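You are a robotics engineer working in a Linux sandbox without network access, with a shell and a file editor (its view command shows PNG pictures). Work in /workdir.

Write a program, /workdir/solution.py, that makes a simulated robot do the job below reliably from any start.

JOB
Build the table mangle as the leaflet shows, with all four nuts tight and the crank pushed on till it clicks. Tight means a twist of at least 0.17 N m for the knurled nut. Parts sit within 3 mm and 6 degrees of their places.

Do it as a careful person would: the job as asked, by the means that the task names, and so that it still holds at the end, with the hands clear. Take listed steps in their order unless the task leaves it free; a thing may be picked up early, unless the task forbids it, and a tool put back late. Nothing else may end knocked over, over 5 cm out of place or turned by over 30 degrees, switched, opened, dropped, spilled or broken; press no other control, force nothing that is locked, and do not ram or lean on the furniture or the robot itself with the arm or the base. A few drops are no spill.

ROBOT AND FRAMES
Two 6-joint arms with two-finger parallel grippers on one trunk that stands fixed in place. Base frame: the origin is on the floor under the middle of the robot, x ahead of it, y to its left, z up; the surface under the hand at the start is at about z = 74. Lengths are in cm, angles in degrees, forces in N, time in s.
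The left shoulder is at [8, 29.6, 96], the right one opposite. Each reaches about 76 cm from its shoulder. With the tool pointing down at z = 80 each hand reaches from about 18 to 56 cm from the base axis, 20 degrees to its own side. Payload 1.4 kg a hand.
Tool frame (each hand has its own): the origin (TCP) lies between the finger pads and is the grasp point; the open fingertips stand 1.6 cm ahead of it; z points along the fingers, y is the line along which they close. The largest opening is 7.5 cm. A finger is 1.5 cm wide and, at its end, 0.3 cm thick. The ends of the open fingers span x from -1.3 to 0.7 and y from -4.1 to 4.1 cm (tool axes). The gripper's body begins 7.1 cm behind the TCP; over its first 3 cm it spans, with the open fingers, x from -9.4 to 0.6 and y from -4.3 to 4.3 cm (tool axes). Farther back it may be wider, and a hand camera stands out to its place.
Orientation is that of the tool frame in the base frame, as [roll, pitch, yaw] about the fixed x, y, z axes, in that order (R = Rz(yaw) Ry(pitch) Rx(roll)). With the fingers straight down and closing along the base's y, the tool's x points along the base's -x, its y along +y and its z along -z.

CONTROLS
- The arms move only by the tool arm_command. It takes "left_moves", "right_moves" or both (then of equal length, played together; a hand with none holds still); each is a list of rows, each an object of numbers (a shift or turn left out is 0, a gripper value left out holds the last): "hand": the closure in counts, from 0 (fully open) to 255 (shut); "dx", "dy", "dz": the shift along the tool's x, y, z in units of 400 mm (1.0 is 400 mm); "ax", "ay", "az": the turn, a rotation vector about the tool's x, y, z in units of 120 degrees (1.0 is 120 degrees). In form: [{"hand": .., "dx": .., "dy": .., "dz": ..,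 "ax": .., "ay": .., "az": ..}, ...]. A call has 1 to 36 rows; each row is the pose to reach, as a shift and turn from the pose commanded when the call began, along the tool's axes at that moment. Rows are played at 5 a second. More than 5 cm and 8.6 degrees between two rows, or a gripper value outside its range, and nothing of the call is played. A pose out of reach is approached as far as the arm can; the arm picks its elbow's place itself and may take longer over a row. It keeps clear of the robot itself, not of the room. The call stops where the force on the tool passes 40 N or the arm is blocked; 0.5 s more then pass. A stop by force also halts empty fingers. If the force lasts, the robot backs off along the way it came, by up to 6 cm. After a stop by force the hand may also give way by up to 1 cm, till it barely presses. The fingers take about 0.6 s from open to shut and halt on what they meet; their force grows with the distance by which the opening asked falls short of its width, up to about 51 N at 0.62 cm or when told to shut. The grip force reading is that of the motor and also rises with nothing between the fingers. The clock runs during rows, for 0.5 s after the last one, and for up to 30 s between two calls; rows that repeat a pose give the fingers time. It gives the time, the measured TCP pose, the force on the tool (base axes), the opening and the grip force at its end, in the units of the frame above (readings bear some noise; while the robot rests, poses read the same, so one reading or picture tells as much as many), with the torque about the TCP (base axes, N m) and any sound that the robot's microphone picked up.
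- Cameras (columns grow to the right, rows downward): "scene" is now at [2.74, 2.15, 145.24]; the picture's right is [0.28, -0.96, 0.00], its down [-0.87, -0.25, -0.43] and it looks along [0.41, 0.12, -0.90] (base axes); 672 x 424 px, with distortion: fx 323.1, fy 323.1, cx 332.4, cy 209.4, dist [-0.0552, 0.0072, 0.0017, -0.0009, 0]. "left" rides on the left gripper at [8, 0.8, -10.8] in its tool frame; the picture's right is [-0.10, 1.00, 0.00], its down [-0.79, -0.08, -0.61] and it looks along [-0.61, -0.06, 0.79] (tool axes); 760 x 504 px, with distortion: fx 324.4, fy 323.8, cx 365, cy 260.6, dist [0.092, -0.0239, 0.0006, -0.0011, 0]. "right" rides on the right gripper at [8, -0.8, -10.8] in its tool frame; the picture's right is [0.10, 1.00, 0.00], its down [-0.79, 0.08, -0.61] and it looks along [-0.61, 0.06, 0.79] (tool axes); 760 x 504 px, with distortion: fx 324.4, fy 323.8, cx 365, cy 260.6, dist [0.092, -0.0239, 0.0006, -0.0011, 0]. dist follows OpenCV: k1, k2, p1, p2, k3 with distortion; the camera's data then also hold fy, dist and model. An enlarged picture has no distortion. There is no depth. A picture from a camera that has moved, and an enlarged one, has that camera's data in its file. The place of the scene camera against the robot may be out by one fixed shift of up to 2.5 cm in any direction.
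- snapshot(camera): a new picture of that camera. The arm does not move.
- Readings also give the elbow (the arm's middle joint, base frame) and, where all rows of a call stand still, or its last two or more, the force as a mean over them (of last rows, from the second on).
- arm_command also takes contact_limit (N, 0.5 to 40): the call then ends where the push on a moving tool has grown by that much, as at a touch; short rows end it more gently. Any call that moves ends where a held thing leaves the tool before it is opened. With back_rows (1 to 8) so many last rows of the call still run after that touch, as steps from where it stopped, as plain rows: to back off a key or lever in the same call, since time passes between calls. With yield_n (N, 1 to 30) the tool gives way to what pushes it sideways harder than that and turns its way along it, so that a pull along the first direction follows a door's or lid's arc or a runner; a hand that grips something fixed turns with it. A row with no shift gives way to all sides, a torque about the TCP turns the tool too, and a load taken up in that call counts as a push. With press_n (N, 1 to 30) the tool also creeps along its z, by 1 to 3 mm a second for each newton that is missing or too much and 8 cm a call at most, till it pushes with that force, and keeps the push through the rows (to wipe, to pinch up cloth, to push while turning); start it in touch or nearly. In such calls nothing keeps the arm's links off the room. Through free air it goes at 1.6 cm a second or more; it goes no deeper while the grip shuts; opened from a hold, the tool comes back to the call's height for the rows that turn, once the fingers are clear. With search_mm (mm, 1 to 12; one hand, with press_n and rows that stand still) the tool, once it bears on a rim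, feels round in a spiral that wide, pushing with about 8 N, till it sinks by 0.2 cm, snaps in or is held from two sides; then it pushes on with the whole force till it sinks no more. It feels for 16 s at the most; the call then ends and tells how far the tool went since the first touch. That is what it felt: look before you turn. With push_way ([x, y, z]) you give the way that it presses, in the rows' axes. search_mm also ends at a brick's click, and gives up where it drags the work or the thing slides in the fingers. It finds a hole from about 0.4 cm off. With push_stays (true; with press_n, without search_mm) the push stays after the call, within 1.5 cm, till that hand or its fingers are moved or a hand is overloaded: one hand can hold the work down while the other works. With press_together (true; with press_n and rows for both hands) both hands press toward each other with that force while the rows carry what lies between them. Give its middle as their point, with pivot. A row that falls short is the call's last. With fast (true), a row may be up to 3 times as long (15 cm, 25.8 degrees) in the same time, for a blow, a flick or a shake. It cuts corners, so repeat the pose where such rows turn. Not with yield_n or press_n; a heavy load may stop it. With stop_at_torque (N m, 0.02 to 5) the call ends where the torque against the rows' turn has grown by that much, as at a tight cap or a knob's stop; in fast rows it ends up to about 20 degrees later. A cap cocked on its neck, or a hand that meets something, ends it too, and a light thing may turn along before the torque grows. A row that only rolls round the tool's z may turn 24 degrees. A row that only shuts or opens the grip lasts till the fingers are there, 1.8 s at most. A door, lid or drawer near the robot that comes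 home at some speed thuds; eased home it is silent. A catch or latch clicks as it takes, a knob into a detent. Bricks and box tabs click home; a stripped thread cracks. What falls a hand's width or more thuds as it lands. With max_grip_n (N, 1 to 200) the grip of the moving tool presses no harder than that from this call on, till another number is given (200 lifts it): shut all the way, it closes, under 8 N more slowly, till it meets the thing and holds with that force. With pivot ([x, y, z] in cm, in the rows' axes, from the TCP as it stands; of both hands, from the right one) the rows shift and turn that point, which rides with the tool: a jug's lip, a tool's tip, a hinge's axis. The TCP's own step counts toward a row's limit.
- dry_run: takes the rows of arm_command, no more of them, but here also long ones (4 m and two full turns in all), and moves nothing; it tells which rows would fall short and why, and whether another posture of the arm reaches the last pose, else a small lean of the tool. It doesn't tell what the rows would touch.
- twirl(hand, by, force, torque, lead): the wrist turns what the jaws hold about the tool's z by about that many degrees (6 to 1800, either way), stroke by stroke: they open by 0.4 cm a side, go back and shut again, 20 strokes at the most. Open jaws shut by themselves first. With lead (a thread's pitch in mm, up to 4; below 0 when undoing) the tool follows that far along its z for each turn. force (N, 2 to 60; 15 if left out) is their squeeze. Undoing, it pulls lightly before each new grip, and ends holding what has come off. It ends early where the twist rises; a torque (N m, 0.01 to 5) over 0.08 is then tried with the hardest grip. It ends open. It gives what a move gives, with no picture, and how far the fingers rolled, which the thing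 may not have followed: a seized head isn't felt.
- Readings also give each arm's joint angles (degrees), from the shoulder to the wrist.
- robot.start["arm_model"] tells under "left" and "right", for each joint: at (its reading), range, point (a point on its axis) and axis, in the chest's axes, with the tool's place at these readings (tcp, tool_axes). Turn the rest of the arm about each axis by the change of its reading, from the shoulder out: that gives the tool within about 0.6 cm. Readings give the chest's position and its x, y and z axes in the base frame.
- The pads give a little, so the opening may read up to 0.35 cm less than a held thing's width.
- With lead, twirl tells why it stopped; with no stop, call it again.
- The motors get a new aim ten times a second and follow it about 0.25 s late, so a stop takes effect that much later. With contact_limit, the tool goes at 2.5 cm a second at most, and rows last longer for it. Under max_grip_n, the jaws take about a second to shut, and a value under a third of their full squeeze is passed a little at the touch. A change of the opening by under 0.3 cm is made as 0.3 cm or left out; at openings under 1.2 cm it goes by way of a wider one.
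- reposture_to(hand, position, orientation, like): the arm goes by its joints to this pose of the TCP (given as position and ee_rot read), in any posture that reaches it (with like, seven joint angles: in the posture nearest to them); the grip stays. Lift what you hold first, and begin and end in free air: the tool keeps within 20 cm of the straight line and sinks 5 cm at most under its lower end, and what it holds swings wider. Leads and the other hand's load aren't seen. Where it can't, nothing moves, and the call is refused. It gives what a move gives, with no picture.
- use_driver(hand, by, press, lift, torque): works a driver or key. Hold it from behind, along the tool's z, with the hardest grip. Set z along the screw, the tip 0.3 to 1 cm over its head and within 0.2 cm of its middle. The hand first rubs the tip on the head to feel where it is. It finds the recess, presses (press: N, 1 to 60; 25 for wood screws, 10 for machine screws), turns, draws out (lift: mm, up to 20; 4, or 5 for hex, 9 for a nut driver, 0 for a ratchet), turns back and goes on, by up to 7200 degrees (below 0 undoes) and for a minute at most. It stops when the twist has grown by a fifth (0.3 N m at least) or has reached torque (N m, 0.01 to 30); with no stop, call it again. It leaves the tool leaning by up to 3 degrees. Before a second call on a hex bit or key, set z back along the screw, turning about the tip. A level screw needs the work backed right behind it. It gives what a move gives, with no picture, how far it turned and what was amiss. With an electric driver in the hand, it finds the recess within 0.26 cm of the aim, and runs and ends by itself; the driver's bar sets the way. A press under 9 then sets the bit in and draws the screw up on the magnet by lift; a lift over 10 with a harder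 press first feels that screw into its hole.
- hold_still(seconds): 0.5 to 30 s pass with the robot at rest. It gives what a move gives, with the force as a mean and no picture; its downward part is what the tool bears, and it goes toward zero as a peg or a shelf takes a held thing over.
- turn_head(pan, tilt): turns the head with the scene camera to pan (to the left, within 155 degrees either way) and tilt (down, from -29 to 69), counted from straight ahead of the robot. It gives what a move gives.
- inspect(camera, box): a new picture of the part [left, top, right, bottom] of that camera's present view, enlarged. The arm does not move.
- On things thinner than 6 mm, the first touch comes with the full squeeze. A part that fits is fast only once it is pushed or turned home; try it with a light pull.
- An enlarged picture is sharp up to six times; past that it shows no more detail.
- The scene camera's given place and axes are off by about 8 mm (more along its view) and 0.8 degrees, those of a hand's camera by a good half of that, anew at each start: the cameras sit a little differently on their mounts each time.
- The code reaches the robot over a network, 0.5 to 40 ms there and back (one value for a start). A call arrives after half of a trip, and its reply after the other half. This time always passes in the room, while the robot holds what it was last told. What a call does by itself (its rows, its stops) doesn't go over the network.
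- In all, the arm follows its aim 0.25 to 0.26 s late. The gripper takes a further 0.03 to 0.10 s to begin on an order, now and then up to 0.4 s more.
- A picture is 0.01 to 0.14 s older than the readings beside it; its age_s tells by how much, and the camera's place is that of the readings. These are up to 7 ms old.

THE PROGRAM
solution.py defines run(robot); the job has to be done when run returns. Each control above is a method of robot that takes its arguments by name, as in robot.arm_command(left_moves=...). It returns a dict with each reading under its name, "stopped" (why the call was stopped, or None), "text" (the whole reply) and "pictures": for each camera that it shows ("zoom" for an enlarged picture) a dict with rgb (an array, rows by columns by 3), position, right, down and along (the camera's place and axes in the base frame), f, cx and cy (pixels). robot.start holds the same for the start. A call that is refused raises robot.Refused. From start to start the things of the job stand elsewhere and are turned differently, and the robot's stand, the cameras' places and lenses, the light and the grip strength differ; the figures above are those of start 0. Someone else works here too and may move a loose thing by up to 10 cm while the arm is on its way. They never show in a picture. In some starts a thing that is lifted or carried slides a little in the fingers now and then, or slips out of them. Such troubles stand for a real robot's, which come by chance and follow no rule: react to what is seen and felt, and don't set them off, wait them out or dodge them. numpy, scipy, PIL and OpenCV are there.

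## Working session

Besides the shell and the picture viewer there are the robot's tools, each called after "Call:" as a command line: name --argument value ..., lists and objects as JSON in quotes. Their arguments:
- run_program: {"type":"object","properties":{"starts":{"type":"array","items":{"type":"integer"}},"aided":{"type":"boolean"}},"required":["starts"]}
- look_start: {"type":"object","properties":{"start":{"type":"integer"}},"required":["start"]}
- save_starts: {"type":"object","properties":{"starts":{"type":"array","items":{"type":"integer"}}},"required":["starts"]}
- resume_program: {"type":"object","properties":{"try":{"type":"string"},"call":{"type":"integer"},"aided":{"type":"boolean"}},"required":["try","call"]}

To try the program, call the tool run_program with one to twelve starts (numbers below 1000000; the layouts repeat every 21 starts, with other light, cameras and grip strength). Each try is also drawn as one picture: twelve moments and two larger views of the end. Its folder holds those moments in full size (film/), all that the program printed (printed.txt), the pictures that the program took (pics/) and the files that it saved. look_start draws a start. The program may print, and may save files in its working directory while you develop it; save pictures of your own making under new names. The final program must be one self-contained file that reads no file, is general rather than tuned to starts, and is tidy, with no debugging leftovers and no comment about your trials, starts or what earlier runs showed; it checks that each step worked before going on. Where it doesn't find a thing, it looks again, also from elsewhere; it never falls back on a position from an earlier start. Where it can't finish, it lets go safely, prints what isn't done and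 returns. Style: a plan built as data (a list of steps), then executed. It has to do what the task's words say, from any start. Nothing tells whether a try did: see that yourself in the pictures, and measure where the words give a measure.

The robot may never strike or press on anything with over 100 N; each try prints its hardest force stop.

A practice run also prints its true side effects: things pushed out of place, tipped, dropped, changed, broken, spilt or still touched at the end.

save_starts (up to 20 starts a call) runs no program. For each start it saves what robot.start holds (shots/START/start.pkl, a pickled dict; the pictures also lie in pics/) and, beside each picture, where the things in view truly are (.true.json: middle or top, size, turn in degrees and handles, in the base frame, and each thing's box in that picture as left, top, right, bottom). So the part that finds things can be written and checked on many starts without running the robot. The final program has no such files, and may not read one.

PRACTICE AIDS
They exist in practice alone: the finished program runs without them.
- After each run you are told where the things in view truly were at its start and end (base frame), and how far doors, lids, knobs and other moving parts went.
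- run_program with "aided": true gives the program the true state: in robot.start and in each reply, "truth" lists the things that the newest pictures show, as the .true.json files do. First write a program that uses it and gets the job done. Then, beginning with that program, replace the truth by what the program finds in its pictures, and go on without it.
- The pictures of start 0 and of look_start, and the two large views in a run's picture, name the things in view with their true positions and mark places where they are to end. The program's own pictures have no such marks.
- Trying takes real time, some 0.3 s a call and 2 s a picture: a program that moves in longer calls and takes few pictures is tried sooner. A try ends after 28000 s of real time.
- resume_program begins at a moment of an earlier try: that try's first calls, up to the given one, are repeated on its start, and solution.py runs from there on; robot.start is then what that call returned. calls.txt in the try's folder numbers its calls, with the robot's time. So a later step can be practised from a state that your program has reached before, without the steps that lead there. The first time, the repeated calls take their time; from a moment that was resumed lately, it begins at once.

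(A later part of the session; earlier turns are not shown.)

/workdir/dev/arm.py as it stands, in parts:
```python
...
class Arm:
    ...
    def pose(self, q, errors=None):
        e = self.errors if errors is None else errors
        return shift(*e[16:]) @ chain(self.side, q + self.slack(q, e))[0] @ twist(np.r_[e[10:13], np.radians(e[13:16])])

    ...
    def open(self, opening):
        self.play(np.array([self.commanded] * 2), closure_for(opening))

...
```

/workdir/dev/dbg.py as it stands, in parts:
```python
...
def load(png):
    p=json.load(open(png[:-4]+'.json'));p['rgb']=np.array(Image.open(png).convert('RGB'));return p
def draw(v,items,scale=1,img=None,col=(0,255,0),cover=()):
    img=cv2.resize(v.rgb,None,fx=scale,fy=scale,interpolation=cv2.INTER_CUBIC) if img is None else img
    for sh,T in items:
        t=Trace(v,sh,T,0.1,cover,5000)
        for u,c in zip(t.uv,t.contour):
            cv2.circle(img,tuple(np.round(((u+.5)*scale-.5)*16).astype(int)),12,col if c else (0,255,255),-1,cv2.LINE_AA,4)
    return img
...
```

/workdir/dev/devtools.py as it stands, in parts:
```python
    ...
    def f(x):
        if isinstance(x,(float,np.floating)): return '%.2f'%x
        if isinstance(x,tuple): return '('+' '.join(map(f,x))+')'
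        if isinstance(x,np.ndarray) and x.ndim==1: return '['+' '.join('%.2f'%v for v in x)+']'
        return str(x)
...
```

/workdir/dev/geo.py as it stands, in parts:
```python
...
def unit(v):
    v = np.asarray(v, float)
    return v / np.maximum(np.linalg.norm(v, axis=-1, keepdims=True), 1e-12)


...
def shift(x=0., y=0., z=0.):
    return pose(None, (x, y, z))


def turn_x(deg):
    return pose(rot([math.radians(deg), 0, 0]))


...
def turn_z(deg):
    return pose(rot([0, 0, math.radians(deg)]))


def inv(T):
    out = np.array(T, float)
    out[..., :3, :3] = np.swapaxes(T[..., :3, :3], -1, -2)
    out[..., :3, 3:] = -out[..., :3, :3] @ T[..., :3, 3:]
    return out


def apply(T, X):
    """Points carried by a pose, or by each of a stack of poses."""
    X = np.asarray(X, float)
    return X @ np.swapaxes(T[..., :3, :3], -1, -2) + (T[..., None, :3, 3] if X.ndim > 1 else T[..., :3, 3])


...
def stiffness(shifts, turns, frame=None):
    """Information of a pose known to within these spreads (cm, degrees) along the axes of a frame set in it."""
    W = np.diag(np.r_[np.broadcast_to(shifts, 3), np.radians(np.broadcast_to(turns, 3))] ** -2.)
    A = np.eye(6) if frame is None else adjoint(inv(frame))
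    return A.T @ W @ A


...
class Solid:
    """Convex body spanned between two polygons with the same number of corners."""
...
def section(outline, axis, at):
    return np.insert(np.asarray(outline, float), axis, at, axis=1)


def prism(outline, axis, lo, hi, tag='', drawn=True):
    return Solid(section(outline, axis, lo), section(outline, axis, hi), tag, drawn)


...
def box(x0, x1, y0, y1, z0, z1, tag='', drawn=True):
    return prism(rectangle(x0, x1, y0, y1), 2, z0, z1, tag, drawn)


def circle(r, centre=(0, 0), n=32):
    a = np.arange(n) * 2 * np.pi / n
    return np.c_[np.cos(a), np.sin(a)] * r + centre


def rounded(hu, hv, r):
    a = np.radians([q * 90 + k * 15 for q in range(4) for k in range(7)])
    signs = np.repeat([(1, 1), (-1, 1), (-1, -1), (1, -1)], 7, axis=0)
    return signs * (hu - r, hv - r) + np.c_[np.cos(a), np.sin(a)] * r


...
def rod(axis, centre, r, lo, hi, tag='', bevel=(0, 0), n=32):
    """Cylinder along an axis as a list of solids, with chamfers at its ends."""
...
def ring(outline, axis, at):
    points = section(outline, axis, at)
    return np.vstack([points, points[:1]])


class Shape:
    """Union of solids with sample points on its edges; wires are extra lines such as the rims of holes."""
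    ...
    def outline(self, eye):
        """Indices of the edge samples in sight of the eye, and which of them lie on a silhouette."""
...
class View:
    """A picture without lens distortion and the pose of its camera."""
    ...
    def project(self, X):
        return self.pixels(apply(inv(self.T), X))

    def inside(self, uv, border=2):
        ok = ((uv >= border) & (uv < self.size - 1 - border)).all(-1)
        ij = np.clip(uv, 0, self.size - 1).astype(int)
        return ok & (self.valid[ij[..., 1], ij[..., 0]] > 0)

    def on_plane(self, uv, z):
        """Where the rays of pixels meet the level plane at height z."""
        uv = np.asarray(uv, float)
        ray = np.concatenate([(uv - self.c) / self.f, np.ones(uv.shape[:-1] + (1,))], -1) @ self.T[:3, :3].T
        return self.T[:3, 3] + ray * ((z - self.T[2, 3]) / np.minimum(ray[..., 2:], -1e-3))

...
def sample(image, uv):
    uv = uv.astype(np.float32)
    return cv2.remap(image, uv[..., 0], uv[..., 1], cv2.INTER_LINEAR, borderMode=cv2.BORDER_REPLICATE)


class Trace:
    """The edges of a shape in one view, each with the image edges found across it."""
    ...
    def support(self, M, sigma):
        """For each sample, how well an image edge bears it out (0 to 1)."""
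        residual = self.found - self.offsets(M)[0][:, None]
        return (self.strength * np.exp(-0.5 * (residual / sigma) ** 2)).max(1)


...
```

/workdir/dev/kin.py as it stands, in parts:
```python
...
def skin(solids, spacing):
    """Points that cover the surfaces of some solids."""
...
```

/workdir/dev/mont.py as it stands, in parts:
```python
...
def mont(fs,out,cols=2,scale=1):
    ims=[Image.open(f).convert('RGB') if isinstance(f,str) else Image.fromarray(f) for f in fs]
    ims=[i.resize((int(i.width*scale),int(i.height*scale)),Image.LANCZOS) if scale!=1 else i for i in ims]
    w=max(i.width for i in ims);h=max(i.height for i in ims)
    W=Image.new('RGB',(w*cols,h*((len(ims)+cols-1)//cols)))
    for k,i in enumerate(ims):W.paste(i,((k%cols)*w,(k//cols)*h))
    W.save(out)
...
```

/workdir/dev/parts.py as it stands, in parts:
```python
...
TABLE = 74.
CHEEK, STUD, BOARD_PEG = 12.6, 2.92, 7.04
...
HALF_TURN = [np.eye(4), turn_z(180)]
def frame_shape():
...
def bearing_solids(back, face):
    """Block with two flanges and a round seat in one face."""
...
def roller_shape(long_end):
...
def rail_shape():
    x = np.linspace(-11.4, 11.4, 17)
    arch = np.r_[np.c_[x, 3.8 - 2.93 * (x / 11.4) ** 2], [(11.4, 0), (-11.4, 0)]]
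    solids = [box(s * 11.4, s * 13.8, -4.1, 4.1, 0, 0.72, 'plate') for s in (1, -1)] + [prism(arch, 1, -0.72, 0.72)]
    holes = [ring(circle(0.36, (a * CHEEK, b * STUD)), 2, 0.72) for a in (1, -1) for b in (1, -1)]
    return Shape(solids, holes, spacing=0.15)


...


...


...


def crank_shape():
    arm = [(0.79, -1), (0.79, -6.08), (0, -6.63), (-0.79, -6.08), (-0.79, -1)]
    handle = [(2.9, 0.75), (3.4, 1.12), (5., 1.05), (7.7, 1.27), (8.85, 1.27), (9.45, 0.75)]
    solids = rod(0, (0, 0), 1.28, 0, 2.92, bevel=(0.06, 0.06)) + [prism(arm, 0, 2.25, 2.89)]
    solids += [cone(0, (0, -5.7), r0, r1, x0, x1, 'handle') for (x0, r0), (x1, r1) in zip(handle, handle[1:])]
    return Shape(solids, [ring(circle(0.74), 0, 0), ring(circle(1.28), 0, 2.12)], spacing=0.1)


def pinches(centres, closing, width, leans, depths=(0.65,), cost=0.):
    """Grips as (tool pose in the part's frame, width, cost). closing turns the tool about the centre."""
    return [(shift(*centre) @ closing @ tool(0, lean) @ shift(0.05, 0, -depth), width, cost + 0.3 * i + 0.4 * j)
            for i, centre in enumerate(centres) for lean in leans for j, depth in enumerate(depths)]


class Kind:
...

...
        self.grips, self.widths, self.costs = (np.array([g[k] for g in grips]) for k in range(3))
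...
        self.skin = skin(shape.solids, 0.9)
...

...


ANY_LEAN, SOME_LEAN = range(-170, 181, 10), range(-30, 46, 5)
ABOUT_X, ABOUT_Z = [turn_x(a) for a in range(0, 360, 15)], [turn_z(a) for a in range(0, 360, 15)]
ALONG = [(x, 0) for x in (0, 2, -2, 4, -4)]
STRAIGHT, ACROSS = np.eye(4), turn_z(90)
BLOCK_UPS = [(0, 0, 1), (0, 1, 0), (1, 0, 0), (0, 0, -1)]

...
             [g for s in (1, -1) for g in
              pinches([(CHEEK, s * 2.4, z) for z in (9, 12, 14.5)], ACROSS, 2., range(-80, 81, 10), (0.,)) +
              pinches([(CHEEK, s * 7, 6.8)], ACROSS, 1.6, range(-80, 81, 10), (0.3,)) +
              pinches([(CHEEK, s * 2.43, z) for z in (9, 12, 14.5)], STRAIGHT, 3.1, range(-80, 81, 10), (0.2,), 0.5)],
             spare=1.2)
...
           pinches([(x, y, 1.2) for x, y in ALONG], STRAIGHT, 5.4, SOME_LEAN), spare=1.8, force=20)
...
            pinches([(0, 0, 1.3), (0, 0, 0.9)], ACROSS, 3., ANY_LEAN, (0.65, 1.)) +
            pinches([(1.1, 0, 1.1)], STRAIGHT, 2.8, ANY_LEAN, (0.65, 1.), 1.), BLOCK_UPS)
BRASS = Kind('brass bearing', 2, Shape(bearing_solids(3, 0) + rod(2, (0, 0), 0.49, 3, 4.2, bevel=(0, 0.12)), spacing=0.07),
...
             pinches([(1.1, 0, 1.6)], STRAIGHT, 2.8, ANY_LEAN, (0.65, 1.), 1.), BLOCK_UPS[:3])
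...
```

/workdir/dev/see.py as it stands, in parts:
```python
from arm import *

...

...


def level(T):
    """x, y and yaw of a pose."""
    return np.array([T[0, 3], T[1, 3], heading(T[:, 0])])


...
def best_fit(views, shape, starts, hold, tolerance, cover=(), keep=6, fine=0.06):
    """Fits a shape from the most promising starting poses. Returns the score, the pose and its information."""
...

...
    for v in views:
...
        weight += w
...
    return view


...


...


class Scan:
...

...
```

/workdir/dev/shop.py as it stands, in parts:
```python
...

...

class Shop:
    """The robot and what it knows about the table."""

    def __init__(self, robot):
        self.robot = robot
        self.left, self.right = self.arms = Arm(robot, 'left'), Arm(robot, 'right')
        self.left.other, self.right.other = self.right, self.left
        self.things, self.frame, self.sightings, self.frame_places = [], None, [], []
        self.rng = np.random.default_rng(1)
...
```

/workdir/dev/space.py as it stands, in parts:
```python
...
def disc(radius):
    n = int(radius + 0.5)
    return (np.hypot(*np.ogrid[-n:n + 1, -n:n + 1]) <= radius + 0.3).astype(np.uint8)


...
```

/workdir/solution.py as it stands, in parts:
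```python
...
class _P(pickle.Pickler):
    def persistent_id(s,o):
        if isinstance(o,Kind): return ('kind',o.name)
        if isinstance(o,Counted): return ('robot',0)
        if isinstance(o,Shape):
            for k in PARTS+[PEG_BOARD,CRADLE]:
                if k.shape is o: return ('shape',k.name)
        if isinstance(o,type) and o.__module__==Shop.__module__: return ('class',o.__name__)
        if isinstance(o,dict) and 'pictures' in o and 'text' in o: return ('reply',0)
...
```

```bash
cd /workdir/dev; python3 - <<'EOF'
s=open('parts.py').read()
a=s.index('class Kind');
s=s[:a]+'''class Kind:
    """A sort of thing: its shape and paint, the turns that leave it unchanged, its grips and how it can lie."""

    def __init__(self, name, count, shape, paint, turns, grips=(), ups=((0, 0, 1),), spare=1.6, force=200):
        self.name, self.count, self.shape, self.paint, self.turns = name, count, shape, paint, np.array(turns)
        self.grips, self.widths, self.costs = (np.array([g[k] for g in grips]) for k in range(3))
        self.spare, self.force, self.small = spare, force, shape.radius < 4
        self.skin = skin(shape.solids, 0.9)
        self.rests = []
        for up in unit(ups):
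            T = pose(Rotation.align_vectors([(0, 0, 1)], [up])[0].as_matrix())
            centre = apply(T, shape.centre)
            self.rests.append(shift(-centre[0], -centre[1], -apply(T, shape.corners)[:, 2].min()) @ T)

    def yaws(self, rest, step):
        """Headings that all give a different look in one way of lying."""
        same = sum(abs((rest @ T @ inv(rest))[2, 2] - 1) < 1e-6 for T in self.turns)
        return np.linspace(0, 360 / same, math.ceil(360 / same / step), endpoint=False) if same < 8 else [0.]


ANY_LEAN, SOME_LEAN = range(-170, 181, 10), range(-30, 46, 5)
ABOUT_X, ABOUT_Z = [turn_x(a) for a in range(0, 360, 15)], [turn_z(a) for a in range(0, 360, 15)]
ALONG = [(x, 0) for x in (0, 2, -2, 4, -4)]
STRAIGHT, ACROSS = np.eye(4), turn_z(90)
BLOCK_UPS = [(0, 0, 1), (0, 1, 0), (1, 0, 0), (0, 0, -1)]

FRAME = Kind('frame', 1, frame_shape(), 'red', HALF_TURN,
             [g for s in (1, -1) for g in
              pinches([(CHEEK, s * 2.4, z) for z in (9, 12, 14.5)], ACROSS, 2., range(-80, 81, 10), (0.,)) +
              pinches([(CHEEK, s * 7, 6.8)], ACROSS, 1.6, range(-80, 81, 10), (0.3,)) +
              pinches([(CHEEK, s * 2.43, z) for z in (9, 12, 14.5)], STRAIGHT, 3.1, range(-80, 81, 10), (0.2,), 0.5)],
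             spare=1.2)
PAN = Kind('drip pan', 1, pan_shape(), 'white', HALF_TURN,
           pinches([(x, y, 1.2) for x, y in ALONG], STRAIGHT, 5.4, SOME_LEAN), spare=1.8, force=20)
WOOD = Kind('wooden bearing', 2, Shape(bearing_solids(0, 2.2), spacing=0.07), 'brown', HALF_TURN,
            pinches([(0, 0, 1.3), (0, 0, 0.9)], ACROSS, 3., ANY_LEAN, (0.65, 1.)) +
            pinches([(1.1, 0, 1.1)], STRAIGHT, 2.8, ANY_LEAN, (0.65, 1.), 1.), BLOCK_UPS)
BRASS = Kind('brass bearing', 2, Shape(bearing_solids(3, 0) + rod(2, (0, 0), 0.49, 3, 4.2, bevel=(0, 0.12)), spacing=0.07),
             'brass', HALF_TURN, pinches([(0, 0, 2.), (0, 0, 1.5)], ACROSS, 3., ANY_LEAN, (0.65, 1.)) +
             pinches([(1.1, 0, 1.6)], STRAIGHT, 2.8, ANY_LEAN, (0.65, 1.), 1.), BLOCK_UPS[:3])
DRIVE_ROLLER = Kind('drive roller', 1, roller_shape(True), 'black', ABOUT_X,
                    pinches([(x, 0, 0) for x in (0.3, 1.8, -1.2)], STRAIGHT, 5., SOME_LEAN, (0.,)))
TOP_ROLLER = Kind('top roller', 1, roller_shape(False), 'cream', ABOUT_X + [turn_z(180) @ T for T in ABOUT_X],
                  pinches([(x, 0, 0) for x in (0, 1.5, -1.5)], STRAIGHT, 5., SOME_LEAN, (0.,)))
SPRING = Kind('spring', 2, Shape(rod(2, (0, 0), 0.88, 0, 2.6), [ring(circle(0.65), 2, z) for z in (0, 2.6)], spacing=0.06),
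              'steel', ABOUT_Z + [shift(z=2.6) @ turn_x(180) @ T for T in ABOUT_Z],
              pinches([(0, 0, 1.7), (0, 0, 1.3)], STRAIGHT, 1.8, range(-90, 91, 10), (0.5, 0.9)), [(0, 0, 1), (1, 0, 0)])
RAIL = Kind('top rail', 1, rail_shape(), 'red', HALF_TURN,
            pinches([(x, y, 2.7) for x, y in ALONG], STRAIGHT, 1.45, SOME_LEAN))
NUT = Kind('knurled nut', 4, nut_shape(), 'brass', ABOUT_Z, pinches([(0, 0, 1.1)], STRAIGHT, 2.35, ANY_LEAN, (0.65, 1.)),
           [(0, 0, 1), (0.47, 0, 0.88), (1, 0, 0), (0, 0, -1)])
BOARD = Kind('feed board', 2, board_shape(), 'pine', HALF_TURN,
             pinches([(x, y, 0.75) for x, y in ALONG], STRAIGHT, 4.8, SOME_LEAN, (0.95, 1.25)))
CRANK = Kind('crank', 1, crank_shape(), 'black', [np.eye(4)],
             [g for a in (90, -90) for flip in HALF_TURN
              for g in pinches([(0.9, 0, 0)], turn_x(a) @ flip, 2.6, SOME_LEAN, (0.6,))], [(0, 1, 0), (0, -1, 0)])
PARTS = [FRAME, RAIL, DRIVE_ROLLER, TOP_ROLLER, BOARD, PAN, CRANK, BRASS, NUT, WOOD, SPRING]

PEG_BOARD = Kind('peg board', 1, Shape([box(-13, 13, -4.9, 4.9, 0, 0.9)]), 'oak', HALF_TURN)
CRADLE = Kind('cradle', 1, Shape([box(-6.4, 6.4, -7.7, 7.7, 0, 0.9), box(-5.8, 5.8, -7, 7, 0.9, 1.2, drawn=False)]),
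              'brown', HALF_TURN)
LEAFLET = Kind('leaflet', 1, Shape([prism([(0, 0), (15, 26.1), (15.1, 26.1), (20, 0)], 1, -21, 21)], spacing=0.5),
               'cream', [np.eye(4)])
FIXTURES = [LEAFLET, PEG_BOARD, CRADLE]


class Thing:
    """A thing in the room. A fitted part has a place in the frame's coordinates and moves with it."""

    def __init__(self, kind, T, score=0.):
        self.kind, self.shape, self.T, self.score, self.place = kind, kind.shape, T, score, None

    @property
    def centre(self):
        return apply(self.T, self.shape.centre)
'''
s=s.replace('def crank_shape','''def pan_shape():
    wall = Solid(section(rounded(9.8, 2.55, 0.75), 2, 0), section(rounded(10, 2.75, 0.75), 2, 2))
    return Shape([wall], [ring(rounded(9.8, 2.55, 0.55), 2, 2)], spacing=0.15)


def nut_shape():
    solids = rod(2, (0, 0), 0.71, 0, 0.55) + rod(2, (0, 0), 1.17, 0.55, 1.6, bevel=(0.05, 0.1))
    return Shape(solids, [ring(circle(0.33), 2, z) for z in (0, 1.6)], spacing=0.06)


def board_shape():
    holes = [ring(circle(0.44, (s * CHEEK, 0)), 2, 1.2) for s in (1, -1)]
    return Shape([box(-13.8, 13.8, -2.4, 2.4, 0, 1.2)], holes, spacing=0.15)


def crank_shape''')
open('parts.py','w').write(s)
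s=open('shop.py').read()
a=s.index('def level(T)');b=s.index('class Shop')
head=s[a:b];s=s[:a]+s[b:];s=s.replace('from arm import *','from see import *');open('shop.py','w').write(s)
open('see.py','w').write('''from arm import *

# ---------------------------------------------------------------- finding things in pictures

# Least and greatest tones (brightness, redness, yellowness) of each paint, counted from those of the table.
PAINTS = {'table': ((-0.9, -0.07, -0.09), (0.6, 0.045, 0.055)),
          'red': ((-1.9, 0.62, 0.2), (0, 1.5, 0.8)),
          'black': ((-3, -0.1, -0.15), (-0.6, 0.28, 0.28)),
          'steel': ((-3, -0.1, -0.15), (-0.55, 0.24, 0.3)),
          'cream': ((-0.7, 0, 0.04), (0.7, 0.22, 0.32)),
          'white': ((-0.4, -0.03, -0.01), (0.7, 0.17, 0.19)),
          'pine': ((-0.5, 0.12, 0.28), (0.5, 0.35, 0.56)),
          'oak': ((-0.9, 0.3, 0.4), (0.2, 0.55, 0.75)),
          'brown': ((-1.8, 0.3, 0.25), (-0.45, 0.62, 0.66)),
          'brass': ((-2, 0, 0.72), (0.5, 0.7, 2.5))}


'''+head+'''def stitch(wide, pictures, f=880.):
    """One sharp view from enlarged parts of a wide picture, evened out in brightness."""
    views, whole = [View(p) for p in pictures], View(wide)
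    lo = np.min([-v.c * f / v.f for v in views], 0)
    size = tuple(int(n) for n in np.max([(v.size - 1 - v.c) * f / v.f for v in views], 0) - lo)
    total, weight = np.zeros(size[::-1] + (3,), np.float32), np.zeros(size[::-1], np.float32)
    for v in views:
        uv = np.stack(np.meshgrid(*[np.arange(10, n - 10, 6.) for n in v.size]), -1)
        a = sample(cv2.blur(v.rgb, (7, 7)), uv) + 1.
        b = sample(cv2.blur(whole.rgb, (3, 3)), (uv - v.c) * whole.f / v.f + whole.c) + 1.
        usable = (np.maximum(a, b).max(-1) < 245) & (a.min(-1) > 40)
        gain = np.float32(0.85 * (np.median((b / a)[usable], 0) if usable.sum() > 50 else 1))
        M = np.c_[np.eye(2) * f / v.f, -lo - v.c * f / v.f]
        inset = cv2.distanceTransform(np.pad(v.valid[1:-1, 1:-1], 1), cv2.DIST_L1, 3)
        w = cv2.warpAffine(inset.clip(0, 20) ** 2, M, size)
        total += cv2.warpAffine(v.rgb, M, size, flags=cv2.INTER_CUBIC, borderMode=cv2.BORDER_REPLICATE) * w[..., None] * gain
        weight += w
    rgb = (total / np.maximum(weight, 1e-3)[..., None]).clip(0, 255).astype(np.uint8)
    view = View(dict(pictures[0], rgb=rgb, f=f, cx=-lo[0], cy=-lo[1]))
    view.valid = (weight > 0.5).astype(np.uint8)
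    return view


def table_grid(step, lo=(-25, -75), hi=(105, 115)):
    x, y = np.meshgrid(np.arange(lo[0], hi[0], step), np.arange(lo[1], hi[1], step), indexing='ij')
    return np.stack([x, y, 0 * x + TABLE], -1)


def lookup(image, uv):
    ij = np.round(uv).astype(int)
    return image[..., np.clip(ij[..., 1], 0, image.shape[-2] - 1), np.clip(ij[..., 0], 0, image.shape[-1] - 1)]


class Scan:
    """A view made ready for searching: colours against the table's, and edges sorted by direction."""

    def __init__(self, view, region):
        """region holds points that lie mostly on the table."""
        self.view, self.eye = view, view.T[:3, 3]
        self.hidden = view.valid == 0
        for shape, T, _ in view.cover:
            self.hide(shape, T, 4)
        uv = view.project(region)
        uv = uv[view.inside(uv) & ~lookup(self.hidden, uv)] if view.inside(uv).any() else view.size[None] / 2
        tones = sample(view.tones(1.2), uv[None, :30000])[0] if len(uv) else np.zeros((1, 3))
        tones = tones[tones[:, 0] >= np.percentile(tones[:, 0], 80) - 0.7]
        self.white = np.median(tones[tones[:, 2] <= np.percentile(tones[:, 2], 10) + 0.05], 0)
        self.tones = view.tones(1.2) - self.white
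        self._paints, self._ridges = {}, {}

    def hide(self, shape, T, grow=2):
        self.hidden |= cv2.dilate(self.view.mask(shape, T), disc(grow)) > 0

    def scale(self, point):
        """Pixels per centimetre at a point."""
        return self.view.f / max(3., apply(inv(self.view.T), point)[2])

    def paint(self, name):
        if name not in self._paints:
            self._paints[name] = cv2.inRange(self.tones, *PAINTS[name]) > 0
        return self._paints[name]

    def ridges(self, pixels):
        """For eight directions, the strength of the best edge within so many pixels."""
        pixels = max(1, round(pixels))
        if pixels not in self._ridges:
            image = self.view.tones(1.2)
            gx, gy = cv2.Sobel(image, -1, 1, 0, scale=0.25), cv2.Sobel(image, -1, 0, 1, scale=0.25)
            xx, yy, xy = (gx * gx).sum(2), (gy * gy).sum(2), (gx * gy).sum(2)
            strength, angle = (xx + yy) / (xx + yy + 0.1 ** 2), np.arctan2(2 * xy, xx - yy)
            self._ridges[pixels] = np.array([
                cv2.dilate((255 * strength * np.maximum(np.cos(angle - k * np.pi / 4), 0) ** 2).astype(np.uint8), disc(pixels))
                for k in range(8)])
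        return self._ridges[pixels]

    def table(self):
        """The outline of the table's top, as far as it shows."""
        grid = table_grid(0.5)
        uv = self.view.project(grid)
        bare = lookup(self.paint('table') & ~self.hidden, uv) & self.view.inside(uv)
        _, labels, sizes, _ = cv2.connectedComponentsWithStats(cv2.morphologyEx(bare.astype(np.uint8), cv2.MORPH_OPEN, disc(3)))
        return cv2.convexHull(grid[labels == 1 + np.argmax(sizes[1:, cv2.CC_STAT_AREA])][:, :2].astype(np.float32))[:, 0]

    def candidates(self, kind, spots, tolerance, count, rests=None):
        """The poses of a kind, standing on some spots, whose outline and paint agree best with the picture."""
        view, shape, found = self.view, kind.shape, []
        paint = np.where(self.hidden, 0.55, self.paint(kind.paint)).astype(np.float32)
        solids = [s for s in shape.solids if s.tag not in ('shaft', 'handle', 'stud', 'spacer', 'peg')]
        rng = np.random.default_rng(0)
        weights = np.array([np.prod(np.sort(np.ptp(s.corners, axis=0))[1:]) for s in solids])
        inner = np.array([0.3 * s.corners.mean(0) + 0.7 * rng.dirichlet(np.full(len(s.corners), 0.1)) @ s.corners
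                          for s in rng.choice(solids, 24, p=weights / weights.sum())])
        patches = np.unique(np.floor(spots[:, :2] / max(10, shape.radius)), axis=0, return_inverse=True)[1].ravel()
        for rest in rests or kind.rests:
            for yaw in kind.yaws(rest, min(20., math.degrees(1.6 * tolerance / shape.radius))):
                R = turn_z(yaw) @ rest
                share = lookup(paint, view.project(spots[:, None] + apply(R, inner))).mean(1)
                for patch in np.unique(patches[share > 0.6]):
                    k = np.nonzero((share > 0.6) & (patches == patch))[0]
                    middle = spots[k].mean(0)
                    index = shape.outline(apply(inv(R), self.eye - middle))[0]
                    index = index[np.linspace(0, len(index) - 1, 70).astype(int)]
                    points = apply(R, shape.points[index])
                    step = view.project(middle + points + 0.05 * shape.tangents[index] @ R[:3, :3].T) - view.project(middle + points)
                    direction = np.round(np.arctan2(step[:, 0], -step[:, 1]) * 8 / np.pi).astype(int) % 8
                    ij = np.clip(view.project(spots[k, None] + points).round(), 0, view.size - 1).astype(int)
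                    edges = self.ridges(tolerance * self.scale(spots.mean(0)))[direction, ij[..., 1], ij[..., 0]] / 255
                    score = np.where(self.hidden[ij[..., 1], ij[..., 0]], 0.4, edges).mean(1) * (0.5 + share[k] / 2)
                    found += [(score[i], shift(*spots[k[i]]) @ R) for i in np.argsort(-score)[:1 if kind.small else 2]]
        chosen = []
        for _, T in sorted(found, key=lambda f: -f[0]):
            if len(chosen) < count and not any(likeness(kind, T, U) < 3.5 * tolerance for U in chosen):
                chosen.append(T)
        return chosen

    def agreement(self, kind, T, tolerance):
        """How well a kind at a pose explains the edges and the paint in the picture (0 to 1), and how much of it shows."""
        view, shape = self.view, kind.shape
        M, t = inv(view.T) @ T, Trace(view, shape, T, 2.5 * tolerance)
        whole = len(shape.outline(inv(M)[:3, 3])[0])
        if t.n < 10:
            return 0., 0.
        shown = ~lookup(self.hidden, t.uv)
        weights = (0.5 + 0.5 * t.contour) * shown
        edges = weights @ t.support(M, max(1., tolerance * t.scale)) / max(weights.sum(), 1.)
        mask = view.mask(shape, T)
        x, y, w, h = cv2.boundingRect(cv2.dilate(mask, np.ones((31, 31))))
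        mask, paint, open_ = (a[y:y + h, x:x + w] for a in (mask, self.paint(kind.paint), ~self.hidden))
        within, rim = (mask > 0) & open_, (cv2.dilate(mask, disc(min(15, 0.5 * t.scale))) > mask) & open_
        fill, spill = paint[within].sum() / (within.sum() + 1), paint[rim].sum() / (rim.sum() + 1)
        return edges * min(1., fill / 0.6) * (1 - 0.7 * spill * kind.small), shown.mean() * min(1., t.n / min(whole, 500))

    def best(self, kind, spots, tolerance, count, rests=None, tilt=0.5):
        """Things of a kind that may stand on some spots, the likeliest first."""
        things = []
        for T in self.candidates(kind, spots, tolerance, count, rests):
            hold = stiffness((1, 1, 0.1 + tilt / 30), (tilt, tilt, 10), pose(T[:3, :3].T, kind.shape.centre))
            fine = max(0.04, 1.1 / self.scale(T[:3, 3]))
            T = best_fit([self.view], kind.shape, [T], hold, tolerance * 0.7, fine=fine)[1]
            score, shown = self.agreement(kind, T, fine)
            things.append(Thing(kind, T, score * min(1., 0.4 + shown) if shown > 0.25 else 0.))
        return sorted(things, key=lambda t: -t.score)

    def blobs(self, paint, outline, least=1.):
        """Places within an outline where a patch of some paint, so many square centimetres at least, stands."""
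        mask = (self.paint(paint) & ~self.hidden).astype(np.uint8)
        mask = cv2.morphologyEx(cv2.morphologyEx(mask, cv2.MORPH_CLOSE, disc(1.5)), cv2.MORPH_OPEN, disc(2.5))
        depth = cv2.GaussianBlur(cv2.distanceTransform(mask, cv2.DIST_L2, 3), (0, 0), 2)
        peaks = np.argwhere((depth == cv2.dilate(depth, disc(8))) & (depth > 2))
        peaks = peaks[np.argsort(-depth[tuple(peaks.T)])]
        out = []
        for (v, u), point in zip(peaks, self.view.on_plane(peaks[:, ::-1], TABLE + 1.3)):
            radius = depth[v, u] / self.scale(point)
            if (0.22 < radius < 1.9 and inset(outline, point) > -0.5 and
                    all(np.linalg.norm(point - other) > 1.8 for other in out)):
                out.append(point)
        return out


def inset(outline, points):
    """How far points lie inside a convex outline."""
    sides = unit(np.roll(outline, -1, 0) - outline)
    normals = sides[:, ::-1] * (-1, 1)
    normals *= np.sign(normals[0] @ (outline.mean(0) - outline[0]))
    return (points[..., :2] @ normals.T - (outline * normals).sum(1)).min(-1)


def likeness(kind, A, B):
    """How far apart the corners of a kind lie in two poses, its symmetry allowed for."""
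    corners = np.array([kind.shape.lo, kind.shape.hi, np.r_[kind.shape.lo[0], kind.shape.hi[1:]]])
    return np.linalg.norm(apply(A @ kind.turns, corners) - apply(B, corners), axis=2).max(1).min()
''')
EOF
sed -i 's/PARTS+\[PEG_BOARD,CRADLE\]/PARTS+FIXTURES/g' devtools.py
cat > s5.py <<'EOF'
from dbg import *
from devtools import *
import sys
def survey(d): return stitch(load(sorted(glob.glob(d+'/pics/*_scene.png'))[1]),[load(p) for p in sorted(glob.glob(d+'/pics/*_zoom.png'))[:9]])
ims=[]
for s in map(int,sys.argv[1:]):
    t0=time.time();v=survey('../runs/013_start%d'%s)
    sc=Scan(v,table_grid(1,(30,-20),(62,65)).reshape(-1,3));O=sc.table();G=table_grid(.7).reshape(-1,3);G=G[inset(O,G)>-3]
    out=[];things=[]
    for k in [FRAME,LEAFLET,RAIL,DRIVE_ROLLER,TOP_ROLLER,BOARD,PEG_BOARD,PAN,CRANK]:
        t1=time.time()
        near=cv2.dilate((sc.paint(k.paint)&~sc.hidden).astype(np.uint8),disc(1 if k not in(CRANK,RAIL) else 25))
        S=G[lookup(near,v.project(G+[0,0,k.shape.centre[2] if k is not FRAME else 1]))>0]
        if k is LEAFLET: S=S[(np.round(S[:,:2]/.7+.2).astype(int)%2==0).all(1)]
        if 'roller' in k.name: S=S+[0,0,.9]
        B=sc.best(k,S,1. if k is LEAFLET else .5,5+2*k.count);ch=[]
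        for b in B:
            if len(ch)<k.count and all(np.linalg.norm(b.centre-c.centre)>4 for c in ch): ch.append(b)
        oth=[b.score for b in B if all(likeness(k,b.T,c.T)>1 for c in ch)]
        out.append('%s %s/%.2f[%.0fs]'%(k.name.split()[-1],' '.join('%.2f'%c.score for c in ch),max(oth+[0]),time.time()-t1))
        for c in ch:
            things.append(c);sc.hide(c.shape,c.T) if k not in (BOARD,PEG_BOARD) else 0
    print(s,*out,'%.0fs'%(time.time()-t0))
    img=draw(v,[(t.shape,t.T) for t in things]);cv2.polylines(img,[v.project(np.c_[O,O[:,0]*0+74]).astype(np.int32)],1,(255,0,255),2)
    for p,c in(('brass',(255,0,0)),('brown',(0,0,255)),('steel',(0,0,0))):
        for b in sc.blobs(p,O): cv2.circle(img,tuple(v.project(b).astype(int).tolist()),24,c,2)
    ims.append(img[150:1200,250:1850]);pickle.dump([(t.kind.name,t.T) for t in things],open('/tmp/big%d.pkl'%s,'wb'))
mont(ims,'../pics/m.png',2,.6)
EOF
rm ../pics/m.png; python3 s5.py 21 27 29 30
```

```text
21 frame 0.57/0.36[4s] leaflet 0.86/0.46[1s] rail 0.56/0.17[1s] roller 0.56/0.50[4s] roller 0.49/0.23[1s] board 0.73 0.72/0.17[0s] board 0.74/0.56[0s] pan 0.49/0.47[5s] crank 0.60/0.27[6s] 23s
27 frame 0.68/0.39[3s] leaflet 0.84/0.62[1s] rail 0.44/0.22[0s] roller 0.67/0.59[4s] roller 0.57/0.17[1s] board 0.82 0.82/0.59[0s] board 0.72/0.44[0s] pan 0.43/0.34[5s] crank 0.49/0.29[6s] 23s
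29 frame 0.69/0.29[4s] leaflet 0.86/0.52[1s] rail 0.69/0.17[1s] roller 0.61/0.53[4s] roller 0.62/0.22[1s] board 0.77 0.75/0.61[0s] board 0.73/0.58[0s] pan 0.38/0.30[5s] crank 0.62/0.35[5s] 23s
30 frame 0.35/0.32[4s] leaflet 0.40/0.26[1s] rail 0.44/0.20[0s] roller 0.44/0.42[4s] roller 0.45/0.21[1s] board 0.48 0.47/0.48[0s] board 0.54/0.09[0s] pan 0.37/0.29[5s] crank 0.55/0.36[5s] 21s
```

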